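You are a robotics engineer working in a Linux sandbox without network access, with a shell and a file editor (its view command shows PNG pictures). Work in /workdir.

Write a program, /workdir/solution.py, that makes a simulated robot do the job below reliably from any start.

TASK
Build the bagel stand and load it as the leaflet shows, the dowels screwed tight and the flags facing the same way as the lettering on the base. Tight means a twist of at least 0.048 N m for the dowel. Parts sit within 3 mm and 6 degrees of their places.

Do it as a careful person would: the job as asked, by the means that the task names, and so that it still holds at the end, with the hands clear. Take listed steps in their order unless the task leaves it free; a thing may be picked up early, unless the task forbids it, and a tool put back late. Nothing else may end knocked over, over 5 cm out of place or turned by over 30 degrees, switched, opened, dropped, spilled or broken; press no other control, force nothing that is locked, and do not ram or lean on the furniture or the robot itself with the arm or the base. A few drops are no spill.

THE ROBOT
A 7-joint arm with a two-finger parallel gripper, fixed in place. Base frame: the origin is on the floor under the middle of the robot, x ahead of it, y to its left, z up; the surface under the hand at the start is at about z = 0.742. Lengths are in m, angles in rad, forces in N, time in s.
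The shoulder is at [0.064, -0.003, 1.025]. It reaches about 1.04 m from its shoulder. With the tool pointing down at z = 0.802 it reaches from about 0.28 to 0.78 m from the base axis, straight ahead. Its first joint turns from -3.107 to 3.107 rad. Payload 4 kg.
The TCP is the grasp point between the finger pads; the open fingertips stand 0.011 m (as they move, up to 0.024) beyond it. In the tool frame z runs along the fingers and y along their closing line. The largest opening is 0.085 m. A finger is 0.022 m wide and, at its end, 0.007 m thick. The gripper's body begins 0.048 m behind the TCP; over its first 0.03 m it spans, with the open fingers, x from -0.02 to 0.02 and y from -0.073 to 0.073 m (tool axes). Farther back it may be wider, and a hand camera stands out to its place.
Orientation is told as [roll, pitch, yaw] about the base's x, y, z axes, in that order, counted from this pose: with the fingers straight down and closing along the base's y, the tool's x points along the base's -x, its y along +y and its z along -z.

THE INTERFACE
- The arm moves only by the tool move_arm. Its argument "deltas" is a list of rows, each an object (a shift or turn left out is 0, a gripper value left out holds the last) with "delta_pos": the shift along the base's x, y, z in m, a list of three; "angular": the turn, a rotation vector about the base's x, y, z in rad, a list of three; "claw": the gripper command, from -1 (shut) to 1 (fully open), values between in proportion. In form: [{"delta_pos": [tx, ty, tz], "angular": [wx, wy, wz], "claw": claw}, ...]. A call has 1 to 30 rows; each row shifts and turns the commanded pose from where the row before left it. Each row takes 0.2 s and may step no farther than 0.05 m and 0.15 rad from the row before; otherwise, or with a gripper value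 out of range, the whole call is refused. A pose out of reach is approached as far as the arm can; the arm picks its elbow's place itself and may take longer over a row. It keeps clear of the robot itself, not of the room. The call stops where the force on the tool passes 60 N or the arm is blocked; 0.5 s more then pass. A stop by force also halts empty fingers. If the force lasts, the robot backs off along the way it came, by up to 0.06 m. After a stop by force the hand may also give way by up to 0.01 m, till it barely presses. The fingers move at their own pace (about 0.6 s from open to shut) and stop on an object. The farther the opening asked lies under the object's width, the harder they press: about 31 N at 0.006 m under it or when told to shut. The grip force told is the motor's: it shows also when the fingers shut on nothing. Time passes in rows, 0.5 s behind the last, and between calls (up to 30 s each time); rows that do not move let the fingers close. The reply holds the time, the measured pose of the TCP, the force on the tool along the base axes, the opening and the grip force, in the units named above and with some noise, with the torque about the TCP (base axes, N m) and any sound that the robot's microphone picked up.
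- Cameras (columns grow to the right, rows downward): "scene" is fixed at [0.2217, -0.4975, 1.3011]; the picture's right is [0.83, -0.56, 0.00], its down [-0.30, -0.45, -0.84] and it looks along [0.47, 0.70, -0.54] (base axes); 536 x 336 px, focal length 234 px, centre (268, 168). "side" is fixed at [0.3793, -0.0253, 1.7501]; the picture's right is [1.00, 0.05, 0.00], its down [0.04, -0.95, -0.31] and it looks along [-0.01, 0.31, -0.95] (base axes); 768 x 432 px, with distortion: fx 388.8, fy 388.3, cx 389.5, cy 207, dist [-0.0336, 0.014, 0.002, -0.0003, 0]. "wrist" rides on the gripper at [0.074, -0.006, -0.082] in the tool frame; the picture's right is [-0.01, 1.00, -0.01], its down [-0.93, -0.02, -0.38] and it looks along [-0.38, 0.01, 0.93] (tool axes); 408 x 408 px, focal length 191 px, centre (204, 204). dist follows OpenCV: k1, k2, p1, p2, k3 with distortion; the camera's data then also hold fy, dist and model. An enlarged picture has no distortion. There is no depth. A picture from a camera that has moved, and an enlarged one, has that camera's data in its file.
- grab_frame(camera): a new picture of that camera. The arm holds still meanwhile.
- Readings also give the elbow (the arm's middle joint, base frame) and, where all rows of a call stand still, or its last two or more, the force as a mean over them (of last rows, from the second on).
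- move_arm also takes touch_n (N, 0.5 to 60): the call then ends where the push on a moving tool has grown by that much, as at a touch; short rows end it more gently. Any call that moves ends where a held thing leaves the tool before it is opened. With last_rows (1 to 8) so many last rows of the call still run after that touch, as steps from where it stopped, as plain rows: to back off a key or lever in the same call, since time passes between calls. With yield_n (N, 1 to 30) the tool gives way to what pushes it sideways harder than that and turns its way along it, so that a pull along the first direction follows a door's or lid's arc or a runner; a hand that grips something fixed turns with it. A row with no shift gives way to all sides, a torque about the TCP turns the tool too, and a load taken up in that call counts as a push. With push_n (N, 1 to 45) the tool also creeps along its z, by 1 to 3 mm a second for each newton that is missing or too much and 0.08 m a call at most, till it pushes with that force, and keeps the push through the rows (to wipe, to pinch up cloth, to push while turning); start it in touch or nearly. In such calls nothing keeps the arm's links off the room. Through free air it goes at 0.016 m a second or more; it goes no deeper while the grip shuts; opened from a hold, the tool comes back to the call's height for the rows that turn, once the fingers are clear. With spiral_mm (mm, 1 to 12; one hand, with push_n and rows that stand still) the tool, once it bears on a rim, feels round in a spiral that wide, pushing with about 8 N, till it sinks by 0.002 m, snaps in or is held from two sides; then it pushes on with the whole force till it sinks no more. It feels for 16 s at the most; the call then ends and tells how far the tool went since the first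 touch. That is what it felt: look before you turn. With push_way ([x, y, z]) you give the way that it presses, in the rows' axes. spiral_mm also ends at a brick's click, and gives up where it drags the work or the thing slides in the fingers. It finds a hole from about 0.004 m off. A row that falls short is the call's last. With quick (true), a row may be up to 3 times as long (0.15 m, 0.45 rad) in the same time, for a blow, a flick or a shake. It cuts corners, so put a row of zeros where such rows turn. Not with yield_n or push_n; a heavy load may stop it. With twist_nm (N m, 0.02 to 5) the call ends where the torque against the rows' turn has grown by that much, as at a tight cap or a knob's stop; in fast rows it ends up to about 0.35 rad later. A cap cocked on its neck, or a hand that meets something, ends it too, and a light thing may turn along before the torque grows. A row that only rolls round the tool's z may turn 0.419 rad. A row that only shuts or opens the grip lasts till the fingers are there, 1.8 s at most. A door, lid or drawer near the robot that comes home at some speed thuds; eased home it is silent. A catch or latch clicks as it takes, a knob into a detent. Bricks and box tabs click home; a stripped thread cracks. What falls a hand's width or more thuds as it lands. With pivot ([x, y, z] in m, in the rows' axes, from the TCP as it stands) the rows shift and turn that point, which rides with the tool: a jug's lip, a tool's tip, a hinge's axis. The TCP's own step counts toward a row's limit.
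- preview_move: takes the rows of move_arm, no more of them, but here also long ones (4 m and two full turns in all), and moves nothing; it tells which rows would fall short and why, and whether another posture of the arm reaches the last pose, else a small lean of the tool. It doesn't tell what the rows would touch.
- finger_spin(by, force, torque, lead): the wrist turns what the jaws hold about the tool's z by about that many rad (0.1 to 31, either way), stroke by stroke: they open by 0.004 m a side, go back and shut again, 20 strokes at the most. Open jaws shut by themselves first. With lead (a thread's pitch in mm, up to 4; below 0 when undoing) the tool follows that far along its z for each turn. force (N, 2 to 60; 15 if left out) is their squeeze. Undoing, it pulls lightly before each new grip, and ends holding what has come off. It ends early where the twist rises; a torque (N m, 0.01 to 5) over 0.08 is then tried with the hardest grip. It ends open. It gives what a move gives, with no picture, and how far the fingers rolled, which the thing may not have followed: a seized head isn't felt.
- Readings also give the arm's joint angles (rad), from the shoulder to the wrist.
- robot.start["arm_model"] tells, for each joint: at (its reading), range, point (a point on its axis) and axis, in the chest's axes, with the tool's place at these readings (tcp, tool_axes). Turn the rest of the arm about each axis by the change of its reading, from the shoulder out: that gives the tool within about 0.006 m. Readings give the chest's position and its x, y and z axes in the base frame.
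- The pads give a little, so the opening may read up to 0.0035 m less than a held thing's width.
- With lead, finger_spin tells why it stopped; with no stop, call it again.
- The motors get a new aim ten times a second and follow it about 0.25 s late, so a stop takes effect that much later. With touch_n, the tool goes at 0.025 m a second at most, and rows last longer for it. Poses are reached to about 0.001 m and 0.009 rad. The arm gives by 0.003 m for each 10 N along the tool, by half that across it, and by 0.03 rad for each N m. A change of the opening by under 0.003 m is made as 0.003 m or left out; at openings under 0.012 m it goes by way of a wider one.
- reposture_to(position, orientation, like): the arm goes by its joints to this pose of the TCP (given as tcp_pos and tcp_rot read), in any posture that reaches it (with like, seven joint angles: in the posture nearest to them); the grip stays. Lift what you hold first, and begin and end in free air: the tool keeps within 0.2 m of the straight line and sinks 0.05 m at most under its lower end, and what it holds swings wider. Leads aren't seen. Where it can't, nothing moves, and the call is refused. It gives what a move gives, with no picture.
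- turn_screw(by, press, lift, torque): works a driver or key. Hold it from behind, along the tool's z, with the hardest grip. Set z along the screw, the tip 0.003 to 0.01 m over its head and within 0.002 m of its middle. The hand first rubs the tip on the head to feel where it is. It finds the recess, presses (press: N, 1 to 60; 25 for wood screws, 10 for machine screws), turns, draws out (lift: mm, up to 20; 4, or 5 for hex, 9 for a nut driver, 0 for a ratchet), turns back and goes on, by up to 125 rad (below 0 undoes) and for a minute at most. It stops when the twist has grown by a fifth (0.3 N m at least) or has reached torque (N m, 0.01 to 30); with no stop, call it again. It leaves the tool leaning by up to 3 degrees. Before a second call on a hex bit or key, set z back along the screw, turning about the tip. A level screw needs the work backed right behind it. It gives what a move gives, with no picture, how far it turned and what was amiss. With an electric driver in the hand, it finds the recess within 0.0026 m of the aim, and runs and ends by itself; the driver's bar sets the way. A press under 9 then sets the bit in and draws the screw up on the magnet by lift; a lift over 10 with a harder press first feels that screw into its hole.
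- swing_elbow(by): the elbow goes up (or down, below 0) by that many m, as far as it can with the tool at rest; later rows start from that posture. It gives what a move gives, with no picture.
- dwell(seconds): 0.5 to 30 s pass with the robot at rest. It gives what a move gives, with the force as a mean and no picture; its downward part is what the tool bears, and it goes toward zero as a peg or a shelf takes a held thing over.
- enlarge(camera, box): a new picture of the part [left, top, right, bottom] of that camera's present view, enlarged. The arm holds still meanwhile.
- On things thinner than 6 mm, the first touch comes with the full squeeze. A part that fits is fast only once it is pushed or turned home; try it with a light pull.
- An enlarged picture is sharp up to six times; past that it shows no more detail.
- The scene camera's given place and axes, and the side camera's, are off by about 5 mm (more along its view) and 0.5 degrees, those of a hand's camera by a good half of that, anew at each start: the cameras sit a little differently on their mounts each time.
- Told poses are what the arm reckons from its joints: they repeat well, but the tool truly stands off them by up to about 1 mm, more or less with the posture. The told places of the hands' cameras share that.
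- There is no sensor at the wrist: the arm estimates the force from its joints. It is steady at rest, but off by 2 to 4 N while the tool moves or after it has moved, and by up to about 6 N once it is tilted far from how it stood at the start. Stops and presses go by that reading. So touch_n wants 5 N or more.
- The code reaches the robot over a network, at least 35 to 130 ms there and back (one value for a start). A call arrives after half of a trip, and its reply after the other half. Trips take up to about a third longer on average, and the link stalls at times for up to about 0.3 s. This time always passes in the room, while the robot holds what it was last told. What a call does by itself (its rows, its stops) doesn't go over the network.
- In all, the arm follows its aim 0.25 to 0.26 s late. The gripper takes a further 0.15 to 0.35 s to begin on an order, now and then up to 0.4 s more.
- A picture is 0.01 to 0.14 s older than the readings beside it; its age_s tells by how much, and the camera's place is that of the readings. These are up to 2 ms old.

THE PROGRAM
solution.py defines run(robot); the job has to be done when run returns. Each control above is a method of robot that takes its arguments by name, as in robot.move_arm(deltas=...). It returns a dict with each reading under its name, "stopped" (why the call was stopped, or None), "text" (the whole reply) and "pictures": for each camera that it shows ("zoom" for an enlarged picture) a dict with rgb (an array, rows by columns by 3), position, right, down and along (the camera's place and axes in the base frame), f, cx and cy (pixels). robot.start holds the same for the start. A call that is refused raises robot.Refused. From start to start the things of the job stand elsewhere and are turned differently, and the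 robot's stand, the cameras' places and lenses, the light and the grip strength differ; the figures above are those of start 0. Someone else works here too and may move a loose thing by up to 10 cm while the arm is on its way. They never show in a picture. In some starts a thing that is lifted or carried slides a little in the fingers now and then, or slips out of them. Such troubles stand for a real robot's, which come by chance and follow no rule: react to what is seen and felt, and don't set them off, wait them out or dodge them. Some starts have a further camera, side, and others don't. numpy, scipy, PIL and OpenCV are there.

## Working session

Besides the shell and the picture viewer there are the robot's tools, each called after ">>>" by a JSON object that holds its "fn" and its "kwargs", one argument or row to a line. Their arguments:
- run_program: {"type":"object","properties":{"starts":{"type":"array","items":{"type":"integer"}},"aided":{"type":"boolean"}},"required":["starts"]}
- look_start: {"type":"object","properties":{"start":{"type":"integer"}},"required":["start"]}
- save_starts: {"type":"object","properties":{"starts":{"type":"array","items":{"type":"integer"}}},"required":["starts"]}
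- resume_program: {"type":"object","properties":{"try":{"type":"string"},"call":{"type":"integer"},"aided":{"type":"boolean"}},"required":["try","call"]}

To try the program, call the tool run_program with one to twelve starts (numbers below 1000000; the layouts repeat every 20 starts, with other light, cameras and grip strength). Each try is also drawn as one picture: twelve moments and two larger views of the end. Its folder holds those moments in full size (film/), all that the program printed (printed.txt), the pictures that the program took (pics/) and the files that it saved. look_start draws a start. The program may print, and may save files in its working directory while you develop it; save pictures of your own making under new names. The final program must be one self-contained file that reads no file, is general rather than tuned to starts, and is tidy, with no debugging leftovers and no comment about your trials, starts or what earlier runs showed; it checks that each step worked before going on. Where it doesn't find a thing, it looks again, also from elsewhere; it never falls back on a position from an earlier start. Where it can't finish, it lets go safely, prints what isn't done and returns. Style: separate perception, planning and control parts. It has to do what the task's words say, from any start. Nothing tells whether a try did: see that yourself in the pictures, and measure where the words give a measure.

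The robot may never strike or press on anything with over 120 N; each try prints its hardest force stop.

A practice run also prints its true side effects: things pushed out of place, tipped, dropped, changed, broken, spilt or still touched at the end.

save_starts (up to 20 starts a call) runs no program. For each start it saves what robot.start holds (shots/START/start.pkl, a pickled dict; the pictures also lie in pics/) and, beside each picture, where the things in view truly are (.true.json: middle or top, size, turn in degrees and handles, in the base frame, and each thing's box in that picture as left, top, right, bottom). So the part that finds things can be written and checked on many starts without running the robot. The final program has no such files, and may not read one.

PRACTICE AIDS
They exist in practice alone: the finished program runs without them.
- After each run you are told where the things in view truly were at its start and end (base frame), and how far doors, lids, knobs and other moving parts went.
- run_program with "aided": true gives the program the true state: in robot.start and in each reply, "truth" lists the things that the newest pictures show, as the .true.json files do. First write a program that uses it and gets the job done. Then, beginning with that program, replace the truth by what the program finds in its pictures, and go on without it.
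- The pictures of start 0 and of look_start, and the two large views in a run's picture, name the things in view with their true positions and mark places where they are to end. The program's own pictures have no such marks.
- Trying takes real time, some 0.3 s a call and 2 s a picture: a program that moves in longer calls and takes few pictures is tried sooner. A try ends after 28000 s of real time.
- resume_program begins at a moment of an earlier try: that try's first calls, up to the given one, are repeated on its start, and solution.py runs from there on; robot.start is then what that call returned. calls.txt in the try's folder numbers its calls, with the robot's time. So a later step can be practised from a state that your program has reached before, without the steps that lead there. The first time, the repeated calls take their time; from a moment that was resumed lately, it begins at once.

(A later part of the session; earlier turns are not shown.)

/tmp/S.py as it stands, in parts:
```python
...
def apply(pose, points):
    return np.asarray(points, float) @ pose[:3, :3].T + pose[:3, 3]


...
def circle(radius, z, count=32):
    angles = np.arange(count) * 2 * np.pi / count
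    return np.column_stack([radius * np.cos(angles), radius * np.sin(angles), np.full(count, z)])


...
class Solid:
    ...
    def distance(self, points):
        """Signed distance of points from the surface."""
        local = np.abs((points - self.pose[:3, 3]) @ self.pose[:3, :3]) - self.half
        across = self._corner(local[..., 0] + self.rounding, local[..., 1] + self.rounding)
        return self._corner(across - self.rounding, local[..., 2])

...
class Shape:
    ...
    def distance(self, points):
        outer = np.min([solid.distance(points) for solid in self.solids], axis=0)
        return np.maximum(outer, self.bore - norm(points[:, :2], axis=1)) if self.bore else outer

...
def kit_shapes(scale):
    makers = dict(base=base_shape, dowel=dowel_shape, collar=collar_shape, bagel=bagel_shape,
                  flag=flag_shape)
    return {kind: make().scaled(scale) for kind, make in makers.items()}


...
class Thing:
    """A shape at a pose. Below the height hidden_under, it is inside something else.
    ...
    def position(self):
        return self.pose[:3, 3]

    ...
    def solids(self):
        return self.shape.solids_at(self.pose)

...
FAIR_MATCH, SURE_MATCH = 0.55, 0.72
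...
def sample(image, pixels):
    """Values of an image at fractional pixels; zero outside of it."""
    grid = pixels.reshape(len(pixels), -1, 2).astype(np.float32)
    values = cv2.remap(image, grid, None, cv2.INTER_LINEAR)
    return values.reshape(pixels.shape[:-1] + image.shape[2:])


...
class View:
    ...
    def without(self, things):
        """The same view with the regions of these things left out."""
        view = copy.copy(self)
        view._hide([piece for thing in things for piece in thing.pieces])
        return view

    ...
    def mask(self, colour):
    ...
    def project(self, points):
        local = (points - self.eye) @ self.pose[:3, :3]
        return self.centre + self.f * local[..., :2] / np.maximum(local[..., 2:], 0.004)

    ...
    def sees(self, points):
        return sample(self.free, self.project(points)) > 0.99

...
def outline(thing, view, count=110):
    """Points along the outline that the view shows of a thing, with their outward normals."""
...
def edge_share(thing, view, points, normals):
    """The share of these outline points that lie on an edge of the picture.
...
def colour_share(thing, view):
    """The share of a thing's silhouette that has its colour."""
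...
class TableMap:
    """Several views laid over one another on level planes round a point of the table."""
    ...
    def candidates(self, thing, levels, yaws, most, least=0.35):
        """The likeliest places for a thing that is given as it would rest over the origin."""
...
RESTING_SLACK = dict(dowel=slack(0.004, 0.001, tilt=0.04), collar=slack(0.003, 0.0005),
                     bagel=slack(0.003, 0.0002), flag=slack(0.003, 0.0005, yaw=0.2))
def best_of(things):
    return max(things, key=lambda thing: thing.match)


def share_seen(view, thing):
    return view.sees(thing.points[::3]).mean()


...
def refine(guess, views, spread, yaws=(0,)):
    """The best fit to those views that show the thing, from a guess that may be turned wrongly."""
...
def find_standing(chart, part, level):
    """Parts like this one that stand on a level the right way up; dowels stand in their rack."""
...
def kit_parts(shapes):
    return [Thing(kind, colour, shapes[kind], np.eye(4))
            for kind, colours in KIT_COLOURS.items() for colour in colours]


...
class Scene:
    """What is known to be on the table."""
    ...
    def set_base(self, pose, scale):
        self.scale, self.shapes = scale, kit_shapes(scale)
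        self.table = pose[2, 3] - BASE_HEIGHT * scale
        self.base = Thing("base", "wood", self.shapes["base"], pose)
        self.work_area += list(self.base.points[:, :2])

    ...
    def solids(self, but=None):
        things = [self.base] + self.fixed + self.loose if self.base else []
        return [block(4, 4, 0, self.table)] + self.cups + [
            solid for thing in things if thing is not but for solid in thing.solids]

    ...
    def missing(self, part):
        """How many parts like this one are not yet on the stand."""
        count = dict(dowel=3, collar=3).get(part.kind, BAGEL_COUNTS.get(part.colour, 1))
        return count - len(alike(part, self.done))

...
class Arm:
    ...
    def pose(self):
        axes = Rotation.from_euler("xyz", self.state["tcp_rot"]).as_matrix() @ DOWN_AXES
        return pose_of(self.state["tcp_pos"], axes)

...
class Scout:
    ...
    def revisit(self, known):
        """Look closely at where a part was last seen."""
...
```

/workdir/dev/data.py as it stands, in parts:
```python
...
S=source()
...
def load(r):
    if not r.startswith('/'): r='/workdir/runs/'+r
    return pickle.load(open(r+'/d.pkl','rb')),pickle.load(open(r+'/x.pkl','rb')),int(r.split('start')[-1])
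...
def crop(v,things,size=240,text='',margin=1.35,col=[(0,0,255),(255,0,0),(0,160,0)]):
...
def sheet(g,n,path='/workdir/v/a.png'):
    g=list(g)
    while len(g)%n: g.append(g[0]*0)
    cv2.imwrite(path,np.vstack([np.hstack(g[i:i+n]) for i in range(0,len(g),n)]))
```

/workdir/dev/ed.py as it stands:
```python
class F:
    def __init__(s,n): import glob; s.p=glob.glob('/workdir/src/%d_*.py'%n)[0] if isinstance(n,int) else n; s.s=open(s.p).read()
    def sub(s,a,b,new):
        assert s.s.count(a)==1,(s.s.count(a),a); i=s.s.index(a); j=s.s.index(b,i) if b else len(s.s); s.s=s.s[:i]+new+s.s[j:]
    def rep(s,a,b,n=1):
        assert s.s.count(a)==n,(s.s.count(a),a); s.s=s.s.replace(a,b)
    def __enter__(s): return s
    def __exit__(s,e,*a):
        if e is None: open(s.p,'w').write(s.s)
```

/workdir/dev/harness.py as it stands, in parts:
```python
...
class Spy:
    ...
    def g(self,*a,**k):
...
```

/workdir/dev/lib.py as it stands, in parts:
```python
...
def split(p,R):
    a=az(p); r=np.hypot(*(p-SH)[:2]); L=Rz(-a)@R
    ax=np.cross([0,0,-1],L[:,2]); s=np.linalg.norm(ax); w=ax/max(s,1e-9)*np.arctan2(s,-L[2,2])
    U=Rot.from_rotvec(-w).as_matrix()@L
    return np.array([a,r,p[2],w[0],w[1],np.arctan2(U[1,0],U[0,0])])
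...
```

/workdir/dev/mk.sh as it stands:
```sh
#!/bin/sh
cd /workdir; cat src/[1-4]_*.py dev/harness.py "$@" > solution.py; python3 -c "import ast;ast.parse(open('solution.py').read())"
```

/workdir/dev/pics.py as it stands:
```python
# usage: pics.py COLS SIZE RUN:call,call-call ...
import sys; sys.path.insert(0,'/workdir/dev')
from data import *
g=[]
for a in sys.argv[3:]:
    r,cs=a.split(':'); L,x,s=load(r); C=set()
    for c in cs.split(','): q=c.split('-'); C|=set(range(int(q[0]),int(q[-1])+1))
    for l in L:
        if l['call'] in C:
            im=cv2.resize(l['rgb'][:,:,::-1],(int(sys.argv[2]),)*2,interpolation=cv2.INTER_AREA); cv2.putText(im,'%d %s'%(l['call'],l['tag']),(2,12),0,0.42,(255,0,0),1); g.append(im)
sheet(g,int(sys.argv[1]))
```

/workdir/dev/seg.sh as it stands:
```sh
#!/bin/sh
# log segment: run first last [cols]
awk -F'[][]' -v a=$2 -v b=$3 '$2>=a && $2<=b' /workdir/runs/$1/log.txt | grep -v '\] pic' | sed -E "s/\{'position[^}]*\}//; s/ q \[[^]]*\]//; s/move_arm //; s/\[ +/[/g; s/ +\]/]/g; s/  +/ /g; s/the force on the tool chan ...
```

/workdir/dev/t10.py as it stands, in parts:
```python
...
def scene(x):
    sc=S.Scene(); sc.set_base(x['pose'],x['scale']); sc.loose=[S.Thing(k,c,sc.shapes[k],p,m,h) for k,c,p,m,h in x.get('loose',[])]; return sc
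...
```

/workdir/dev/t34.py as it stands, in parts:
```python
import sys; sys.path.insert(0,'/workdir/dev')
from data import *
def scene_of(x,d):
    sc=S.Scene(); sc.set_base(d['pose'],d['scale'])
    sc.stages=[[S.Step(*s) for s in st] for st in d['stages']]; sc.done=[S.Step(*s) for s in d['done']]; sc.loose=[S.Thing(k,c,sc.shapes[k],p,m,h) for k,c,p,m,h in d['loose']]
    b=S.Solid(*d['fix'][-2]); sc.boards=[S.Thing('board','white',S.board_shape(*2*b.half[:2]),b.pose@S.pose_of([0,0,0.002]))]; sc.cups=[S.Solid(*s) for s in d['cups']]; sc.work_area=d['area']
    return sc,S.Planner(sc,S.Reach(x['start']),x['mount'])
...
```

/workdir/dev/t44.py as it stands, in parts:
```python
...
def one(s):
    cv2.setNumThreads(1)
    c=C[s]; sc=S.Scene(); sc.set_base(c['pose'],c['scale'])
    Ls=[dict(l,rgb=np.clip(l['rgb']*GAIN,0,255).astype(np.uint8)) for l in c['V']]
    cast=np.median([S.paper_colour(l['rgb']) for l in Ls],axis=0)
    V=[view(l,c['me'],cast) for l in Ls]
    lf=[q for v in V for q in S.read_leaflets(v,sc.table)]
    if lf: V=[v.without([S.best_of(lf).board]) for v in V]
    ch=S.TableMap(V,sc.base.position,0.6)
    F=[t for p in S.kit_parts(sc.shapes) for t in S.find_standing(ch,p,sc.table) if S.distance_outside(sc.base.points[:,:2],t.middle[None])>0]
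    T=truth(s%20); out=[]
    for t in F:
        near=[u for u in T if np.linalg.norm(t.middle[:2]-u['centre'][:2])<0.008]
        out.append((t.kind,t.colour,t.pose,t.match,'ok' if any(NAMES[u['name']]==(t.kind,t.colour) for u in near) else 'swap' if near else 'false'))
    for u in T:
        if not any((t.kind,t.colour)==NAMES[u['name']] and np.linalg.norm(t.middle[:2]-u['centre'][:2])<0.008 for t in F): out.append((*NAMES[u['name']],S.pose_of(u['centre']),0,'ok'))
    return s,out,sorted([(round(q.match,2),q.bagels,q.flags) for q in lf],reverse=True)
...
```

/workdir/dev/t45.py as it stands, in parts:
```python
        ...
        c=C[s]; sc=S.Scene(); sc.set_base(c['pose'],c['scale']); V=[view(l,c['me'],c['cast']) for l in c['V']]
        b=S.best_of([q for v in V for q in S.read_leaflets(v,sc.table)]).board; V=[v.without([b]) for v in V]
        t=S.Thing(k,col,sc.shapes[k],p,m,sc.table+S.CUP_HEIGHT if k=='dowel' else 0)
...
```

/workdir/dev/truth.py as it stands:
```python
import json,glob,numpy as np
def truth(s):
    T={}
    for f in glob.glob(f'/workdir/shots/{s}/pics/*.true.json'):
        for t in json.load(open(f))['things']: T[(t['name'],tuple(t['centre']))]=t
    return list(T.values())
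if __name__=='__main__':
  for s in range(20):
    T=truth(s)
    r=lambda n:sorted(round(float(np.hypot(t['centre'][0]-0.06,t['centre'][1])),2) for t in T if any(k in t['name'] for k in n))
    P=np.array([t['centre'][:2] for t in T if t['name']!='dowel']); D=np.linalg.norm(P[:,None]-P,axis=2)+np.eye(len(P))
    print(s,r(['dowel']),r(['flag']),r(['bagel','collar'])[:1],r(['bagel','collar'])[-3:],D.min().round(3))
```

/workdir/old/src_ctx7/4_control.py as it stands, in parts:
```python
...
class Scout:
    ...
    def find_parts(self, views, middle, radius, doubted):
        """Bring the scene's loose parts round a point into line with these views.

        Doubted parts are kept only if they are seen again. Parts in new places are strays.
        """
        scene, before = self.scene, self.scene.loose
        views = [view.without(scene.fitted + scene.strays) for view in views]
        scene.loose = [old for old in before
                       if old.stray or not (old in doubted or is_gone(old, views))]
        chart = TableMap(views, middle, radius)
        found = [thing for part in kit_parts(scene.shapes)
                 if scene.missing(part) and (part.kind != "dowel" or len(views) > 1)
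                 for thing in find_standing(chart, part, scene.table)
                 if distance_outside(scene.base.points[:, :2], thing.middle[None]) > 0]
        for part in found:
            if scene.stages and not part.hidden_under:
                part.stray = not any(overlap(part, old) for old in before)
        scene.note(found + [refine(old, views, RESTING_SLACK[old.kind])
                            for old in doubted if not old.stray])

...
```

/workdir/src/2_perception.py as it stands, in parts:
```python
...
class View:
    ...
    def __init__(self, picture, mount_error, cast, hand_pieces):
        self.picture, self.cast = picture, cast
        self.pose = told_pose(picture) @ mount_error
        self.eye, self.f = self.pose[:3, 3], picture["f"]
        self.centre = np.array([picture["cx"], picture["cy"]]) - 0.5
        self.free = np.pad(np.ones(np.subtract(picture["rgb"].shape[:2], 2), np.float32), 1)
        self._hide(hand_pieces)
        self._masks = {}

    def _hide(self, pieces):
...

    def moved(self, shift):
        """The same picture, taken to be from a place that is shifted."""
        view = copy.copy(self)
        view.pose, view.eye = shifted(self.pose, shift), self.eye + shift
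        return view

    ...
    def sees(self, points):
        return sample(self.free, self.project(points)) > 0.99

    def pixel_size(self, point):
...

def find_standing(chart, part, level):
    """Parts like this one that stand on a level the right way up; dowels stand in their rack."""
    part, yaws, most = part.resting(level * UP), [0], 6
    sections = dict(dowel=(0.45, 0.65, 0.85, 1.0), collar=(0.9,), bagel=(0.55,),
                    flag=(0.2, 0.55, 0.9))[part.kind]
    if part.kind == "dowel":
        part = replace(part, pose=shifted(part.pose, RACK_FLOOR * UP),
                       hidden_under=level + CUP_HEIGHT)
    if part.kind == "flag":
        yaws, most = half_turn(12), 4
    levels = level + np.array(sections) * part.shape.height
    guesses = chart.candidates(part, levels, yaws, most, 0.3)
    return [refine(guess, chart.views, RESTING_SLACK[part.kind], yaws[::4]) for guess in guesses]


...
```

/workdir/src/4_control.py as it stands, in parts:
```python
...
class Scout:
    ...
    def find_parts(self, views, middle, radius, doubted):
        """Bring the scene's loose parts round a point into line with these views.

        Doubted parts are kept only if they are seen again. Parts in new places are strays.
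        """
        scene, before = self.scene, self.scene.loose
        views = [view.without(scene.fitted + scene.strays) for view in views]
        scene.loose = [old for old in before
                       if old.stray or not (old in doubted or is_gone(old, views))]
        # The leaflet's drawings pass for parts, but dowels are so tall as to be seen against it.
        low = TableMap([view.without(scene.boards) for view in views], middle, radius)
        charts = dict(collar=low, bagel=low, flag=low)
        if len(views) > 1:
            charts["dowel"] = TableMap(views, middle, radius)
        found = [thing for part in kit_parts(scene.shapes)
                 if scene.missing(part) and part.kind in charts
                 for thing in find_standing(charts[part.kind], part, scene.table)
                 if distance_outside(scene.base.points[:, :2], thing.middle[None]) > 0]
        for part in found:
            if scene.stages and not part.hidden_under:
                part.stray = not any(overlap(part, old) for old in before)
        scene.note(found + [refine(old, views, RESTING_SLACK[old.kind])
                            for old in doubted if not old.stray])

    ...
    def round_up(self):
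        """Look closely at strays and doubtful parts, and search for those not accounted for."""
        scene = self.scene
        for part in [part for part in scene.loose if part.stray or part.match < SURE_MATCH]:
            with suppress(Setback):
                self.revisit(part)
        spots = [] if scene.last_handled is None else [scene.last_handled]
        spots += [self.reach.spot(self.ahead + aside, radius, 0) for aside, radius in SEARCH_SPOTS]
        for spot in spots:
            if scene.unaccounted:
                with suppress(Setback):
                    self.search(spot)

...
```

View /workdir/v/a.png

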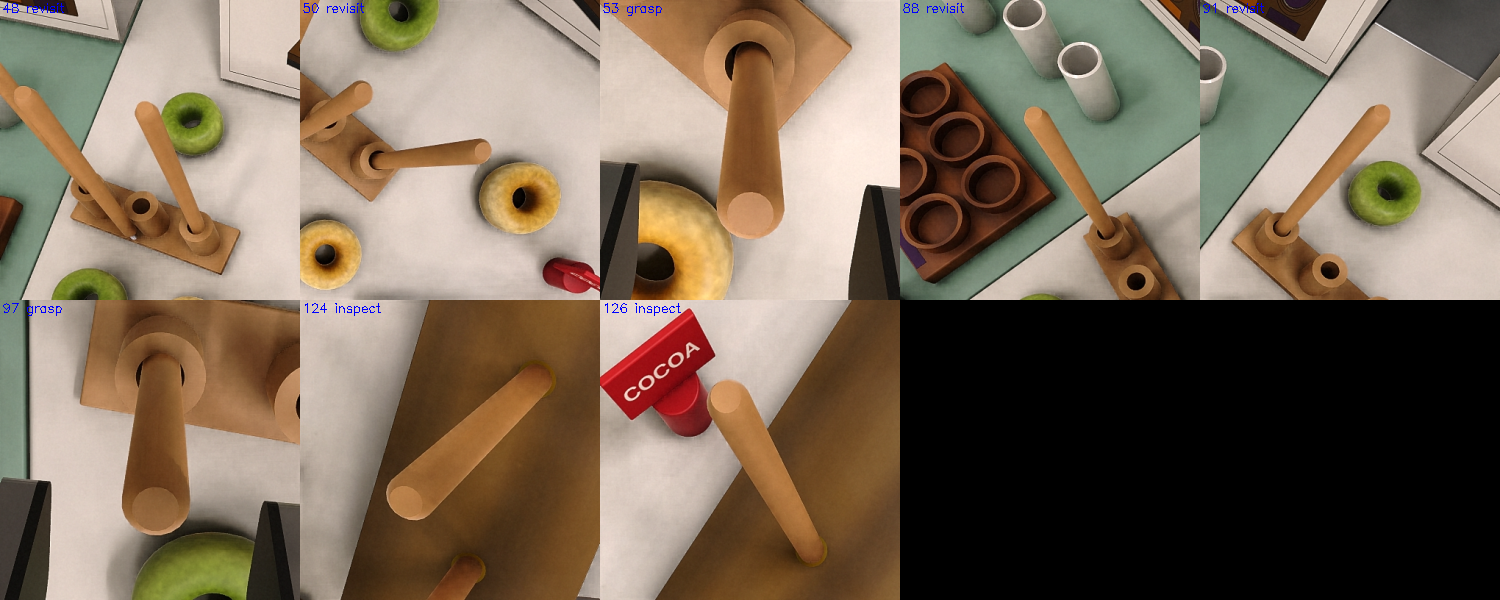

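```bash
cd /workdir && grep LOOSE runs/061_start1092/log.txt | grep -o "^\[[0-9]*\]\|('beech', [0-9.]*)" | tr '\n' ' '; dev/seg.sh 061_start1092 141 146 | cut -c1-150 | grep -v LOOSE; python3 dev/pics.py 6 280 061_start1092:127-146
```

```text
[40] ('beech', 1.0) ('beech', 0.99) ('beech', 0.98) [141] ('beech', 0.79) [160] ('beech', 0.59) [141] fit track_base base wood m 0.91 d [-0.2 0.5 0.] rot [0. 0. -0.1] [0.4316 0.3754 0.7757]
[142] reposture_to revisit 0 t493 [0.5691 0.3733 0.9375] F [-3.7 2.1 3.3] op 0.0304 0.1N 
[144] reposture_to revisit 0 t497 [0.7356 0.3262 0.9778] F [-0.6 0.8 0.3] op 0.0304 0.1N 
[145] NOTE SETBACK fetch no part for the next step is found within the hand's reach
[146] reposture_to overview 0 t500 [0.5178 0.1902 1.1074] F [-0.4 3.5 -1.1] op 0.0304 0.1N 
```

View /workdir/v/a.png

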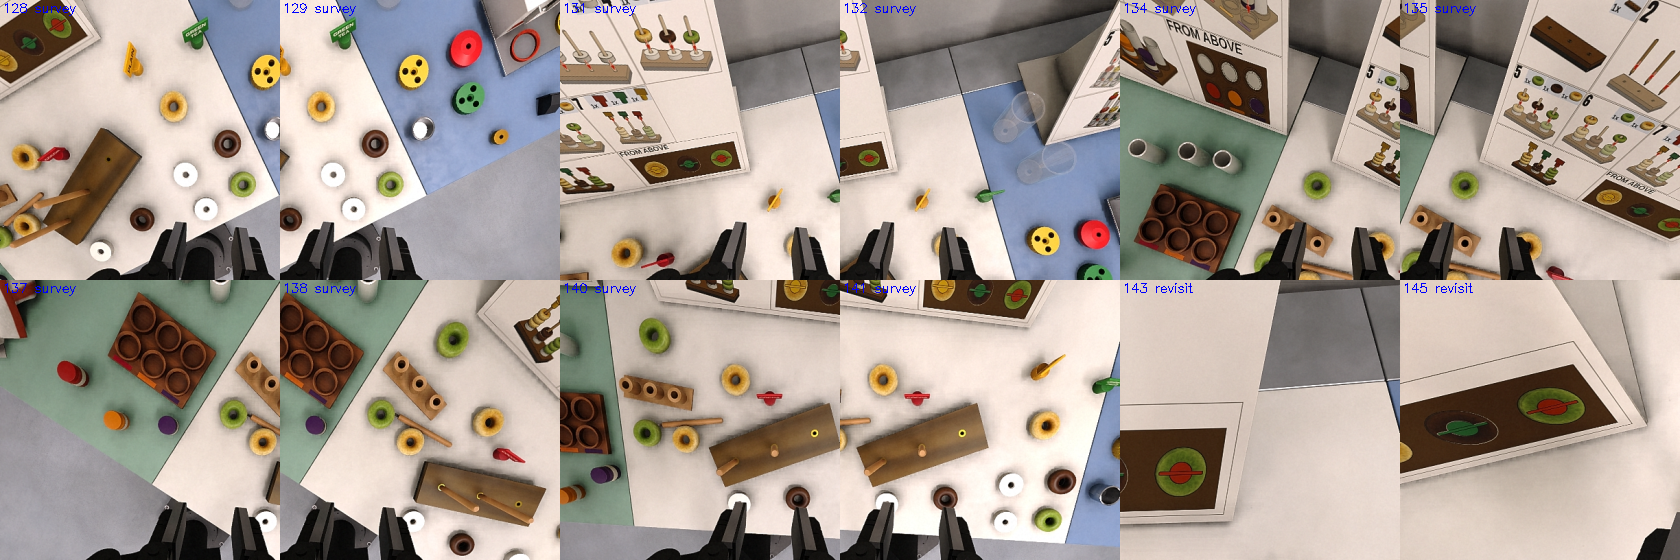

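```bash
cd /workdir && python3 - <<'E'
import sys; sys.path.insert(0,'/workdir/dev')
from ed import F
with F(2) as f:
    f.rep('''        self._masks = {}
''','''        self._masks, self._boards = {}, []
''')
    f.rep('''    def moved(self, shift):''','''    def screened_by(self, boards):
        """The same view, which doesn't see behind these boards, whatever is drawn on them."""
        view = copy.copy(self)
        view._boards = [board.solids[0] for board in boards]
        return view

    def moved(self, shift):''')
    f.rep('''        return sample(self.free, self.project(points)) > 0.99
''','''        seen, rays = sample(self.free, self.project(points)) > 0.99, points - self.eye
        for board in self._boards:
            normal = board.pose[:3, 2]
            crossing = np.clip((board.pose[:3, 3] - self.eye) @ normal / (rays @ normal), 0, 1)
            seen &= board.distance(self.eye + crossing[..., None] * rays) > 0
        return seen
''')
with F(4) as f:
    f.rep('''        views = [view.without(scene.fitted + scene.strays) for view in views]
''','''        views = [view.without(scene.fitted + scene.strays).screened_by(scene.boards)
                 for view in views]
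''')
    f.rep('''        # The leaflet's drawings pass for parts, but dowels are so tall as to be seen against it.
        low = TableMap([view.without(scene.boards) for view in views], middle, radius)
        charts = dict(collar=low, bagel=low, flag=low)
        if len(views) > 1:
            charts["dowel"] = TableMap(views, middle, radius)
        found = [thing for part in kit_parts(scene.shapes)
                 if scene.missing(part) and part.kind in charts
                 for thing in find_standing(charts[part.kind], part, scene.table)
''','''        chart = TableMap(views, middle, radius)
        found = [thing for part in kit_parts(scene.shapes)
                 if scene.missing(part) and (part.kind != "dowel" or len(views) > 1)
                 for thing in find_standing(chart, part, scene.table)
''')
def sub(p,a,b):
    t=open(p).read(); assert a in t,(p,a); open(p,'w').write(t.replace(a,b))
sub('dev/t44.py','v.without([S.best_of(lf).board])','v.screened_by([S.best_of(lf).board])')
sub('dev/t45.py','v.without([b])','v.screened_by([b])')
E
python3 dev/lint.py; python3 dev/t44.py | grep -v swap | cut -c1-120; python3 - <<'E'
import sys; sys.path.insert(0,'/workdir/dev')
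from data import *
print([(s,sorted([round(m,2) for k,c,p,m,w in o if k=='dowel' and m>0.55])) for s,o,_ in pickle.load(open('/tmp/t44.pkl','rb')) if sum(k=='dowel' and m>0.55 for k,c,p,m,w in o)!=3])
exec(open('/workdir/dev/t34.py').read().split('from data import *')[1].split('return sc')[0]+'return sc')
L,x,s=load('061_start1092'); sc=scene_of(x,x['states'][126])
for scr in([],sc.boards):
    V=[view(l).without(sc.fitted).screened_by(scr) for l in L if 127<l['call']<142]
    print([(t.position.round(2).tolist(),round(t.match,2)) for t in S.find_standing(S.TableMap(V,sc.base.position,0.6),S.kit_parts(sc.shapes)[0],sc.table)])
E
```

```text
unused top ['run']
long [('tumbled_candidates', 36), ('resting_place', 33), ('drag', 33)]
beech false 71 med 0.40 [(0.58, 71), (0.57, 61), (0.57, 60), (0.57, 51), (0.56, 49), (0.54, 1036), (0.53, 40)]
beech ok 118 med 0.96 [(0, 71), (0.68, 45), (0.69, 61), (0.72, 1092), (0.74, 45), (0.74, 61), (0.74, 1061)]
brown false 117 med 0.29 [(0.53, 49), (0.52, 68), (0.52, 51), (0.5, 50), (0.49, 1036), (0.49, 72), (0.49, 58)]
brown ok 78 med 0.99 [(0.79, 72), (0.85, 66), (0.9, 68), (0.91, 45), (0.91, 46), (0.91, 62), (0.92, 45)]
golden false 102 med 0.21 [(0.58, 63), (0.53, 56), (0.46, 73), (0.44, 57), (0.44, 40), (0.42, 61), (0.42, 48)]
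golden ok 117 med 0.94 [(0.79, 45), (0.82, 51), (0.87, 56), (0.87, 56), (0.87, 68), (0.87, 1100), (0.88, 62)]
green false 72 med 0.46 [(0.62, 1036), (0.58, 49), (0.56, 67), (0.55, 67), (0.54, 1036), (0.54, 73), (0.53, 1058)]
green ok 39 med 0.94 [(0.75, 1100), (0.77, 62), (0.78, 45), (0.82, 73), (0.82, 1036), (0.84, 56), (0.87, 51)]
lime ok 117 med 0.98 [(0.9, 43), (0.9, 57), (0.91, 79), (0.92, 43), (0.92, 46), (0.92, 56), (0.92, 68)]
red false 100 med 0.40 [(0.54, 72), (0.54, 71), (0.53, 64), (0.52, 1036), (0.51, 1061), (0.51, 66), (0.5, 68)]
red ok 39 med 0.95 [(0.71, 56), (0.71, 62), (0.79, 51), (0.83, 65), (0.84, 45), (0.84, 75), (0.86, 43)]
white false 117 med 0.00 [(0.39, 1061), (0.31, 65), (0.3, 64), (0.3, 54), (0.3, 48), (0.28, 73), (0.27, 47)]
white ok 117 med 0.96 [(0.61, 51), (0.67, 45), (0.71, 68), (0.72, 41), (0.73, 45), (0.76, 50), (0.78, 41)]
yellow false 74 med 0.37 [(0.5, 60), (0.48, 64), (0.48, 58), (0.47, 73), (0.46, 57), (0.46, 40), (0.45, 73)]
yellow ok 39 med 0.87 [(0.62, 62), (0.67, 43), (0.7, 1098), (0.71, 40), (0.72, 51), (0.74, 1058), (0.76, 64)]
leaflet [(1.84, 2, 1, 45), (1.85, 1, 1, 46), (1.88, 2, 1, 43), (1.89, 2, 1, 1083), (1.91, 1, 1, 64)]
[(49, [0.56, 0.95, 0.96, 1.0]), (51, [0.57, 0.82, 0.89, 0.95]), (60, [0.57, 0.95, 0.96, 0.99]), (61, [0.57, 0.69, 0.74, 0.95]), (1092, [0.72, 0.91, 0.98, 1.0])]
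[([0.51, 0.32, 0.9], 0.39), ([0.26, 0.53, 0.9], 0.46), ([0.66, 0.22, 0.9], 0.44), ([0.46, 0.41, 0.9], 0.29), ([0.35, 0.58, 0.9], 0.49), ([0.73, 0.43, 0.9], 0.79)]
[([0.51, 0.32, 0.9], 0.39), ([0.26, 0.53, 0.9], 0.46), ([0.66, 0.22, 0.9], 0.44), ([0.46, 0.41, 0.9], 0.29), ([0.35, 0.58, 0.9], 0.49), ([0.73, 0.43, 0.9], 0.79)]
```

```bash
cd /workdir && python3 - <<'E'
import sys; sys.path.insert(0,'/workdir/dev')
from data import *
exec(open('/workdir/dev/t34.py').read().split('from data import *')[1].split('return sc')[0]+'return sc')
L,x,s=load('061_start1092'); sc=scene_of(x,x['states'][126]); print(L[-1]['cast'])
V=[view(l).without(sc.fitted).screened_by(sc.boards) for l in L if 127<l['call']<142]
t=S.best_of(S.find_standing(S.TableMap(V,sc.base.position,0.6),S.kit_parts(sc.shapes)[0],sc.table)); g=[]
for v in sorted(V,key=lambda v:-S.share_seen(v,t))[:4]:
    pts,nr,seen=S.outline(t,v)
    if seen>0.15: g.append(crop(v,[t],300,'s%.2f e%.2f c%.2f'%(seen,S.edge_share(t,v,pts,nr),S.colour_share(t,v)),2.5))
sheet(g,4)
E
```

```text
[1.0659646  0.99107075 0.9431214 ]
```

View /workdir/v/a.png

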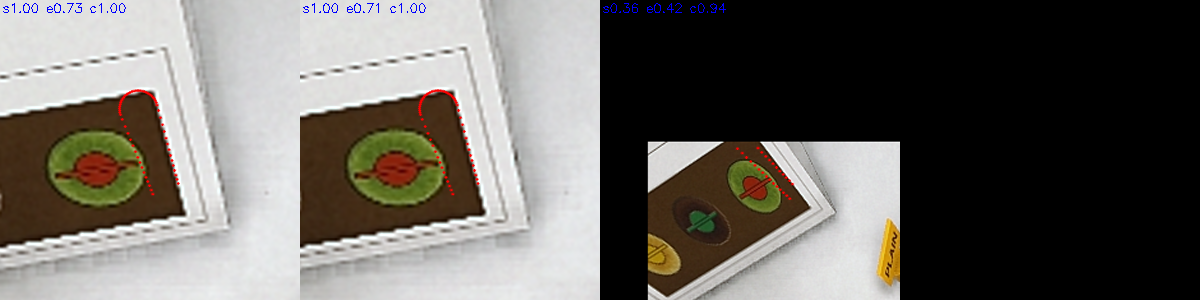

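```bash
cd /workdir && python3 - <<'E'
import sys; sys.path.insert(0,'/workdir/dev')
from ed import F
with F(2) as f:
    f.rep('''def find_standing(chart, part, level):''','''def has_rack(dowel, views):
    """Whether the views show anything but the pale table round a dowel's foot."""
    foot = apply(dowel.pose, circle(0.01, dowel.shape.bottom))
    return sum((0.5 - sample(view.mask("white"), view.project(foot))) @ view.sees(foot)
               for view in views) >= 0


def find_standing(chart, part, level):''')
    f.rep('''    guesses = chart.candidates(part, levels, yaws, most, 0.3)
    return [refine(guess, chart.views, RESTING_SLACK[part.kind], yaws[::4]) for guess in guesses]
''','''    found = [refine(guess, chart.views, RESTING_SLACK[part.kind], yaws[::4])
             for guess in chart.candidates(part, levels, yaws, most, 0.3)]
    return [thing for thing in found if thing.kind != "dowel" or has_rack(thing, chart.views)]
''')
with F(4) as f:
    f.rep('''        for part in [part for part in scene.loose if part.stray or part.match < SURE_MATCH]:
            with suppress(Setback):
                self.revisit(part)
''','''        for part in list(scene.loose):
            if part.stray or part.hidden_under or part.match < SURE_MATCH:
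                with suppress(Setback):
                    self.revisit(part)
''')
E
python3 - <<'E'
import sys; sys.path.insert(0,'/workdir/dev')
from data import *
C=pickle.load(open('/workdir/v/surveys.pkl','rb')); W=[]
def pale(t,V):
    foot=S.apply(t.pose,S.circle(0.01,t.shape.bottom)); return sum(S.sample(v.mask('white'),v.project(foot))@v.sees(foot) for v in V)/max(1,sum(v.sees(foot).sum() for v in V))
for s,o,_ in pickle.load(open('/tmp/t44.pkl','rb')):
    c=C[s]; sc=S.Scene(); sc.set_base(c['pose'],c['scale']); V=[view(l,c['me'],c['cast']) for l in c['V']]
    for k,col,p,m,w in o:
        if k=='dowel' and m>0.55: t=S.Thing(k,col,sc.shapes[k],p); W.append((round(float(pale(t,V)),2),round(m,2),s,bool(S.has_rack(t,V))))
print(sorted(W)[::-1][:10])
W=[]
for r in glob.glob('/workdir/runs/061_*')+glob.glob('/workdir/runs/053_*'):
    L,x,s=load(r); sh=S.kit_shapes(x['scale'])
    for f in x['fits']:
        if f['tag']=='grasp' and f['kind']=='dowel' and f['hid']:
            i=f['views'][0]; W.append(round(float(pale(S.Thing('dowel','beech',sh['dowel'],f['guess']),[view(l) for l in L[i-2:i]])),2))
print(sorted(W)[::-1][:10])
E
python3 dev/lint.py; dev/mk.sh
```

```text
[(0.8, 0.72, 1092, False), (0.3, 0.96, 72, True), (0.3, 0.57, 60, True), (0.3, 0.56, 49, True), (0.26, 0.98, 1092, True), (0.05, 0.57, 61, True), (0.0, 1.0, 1098, True), (0.0, 1.0, 1098, True), (0.0, 1.0, 1092, True), (0.0, 1.0, 1089, True)]
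[0.0, 0.0, 0.0, 0.0, 0.0, 0.0, 0.0, 0.0, 0.0, 0.0]
unused top ['run']
long [('tumbled_candidates', 36), ('resting_place', 33), ('drag', 33)]
```

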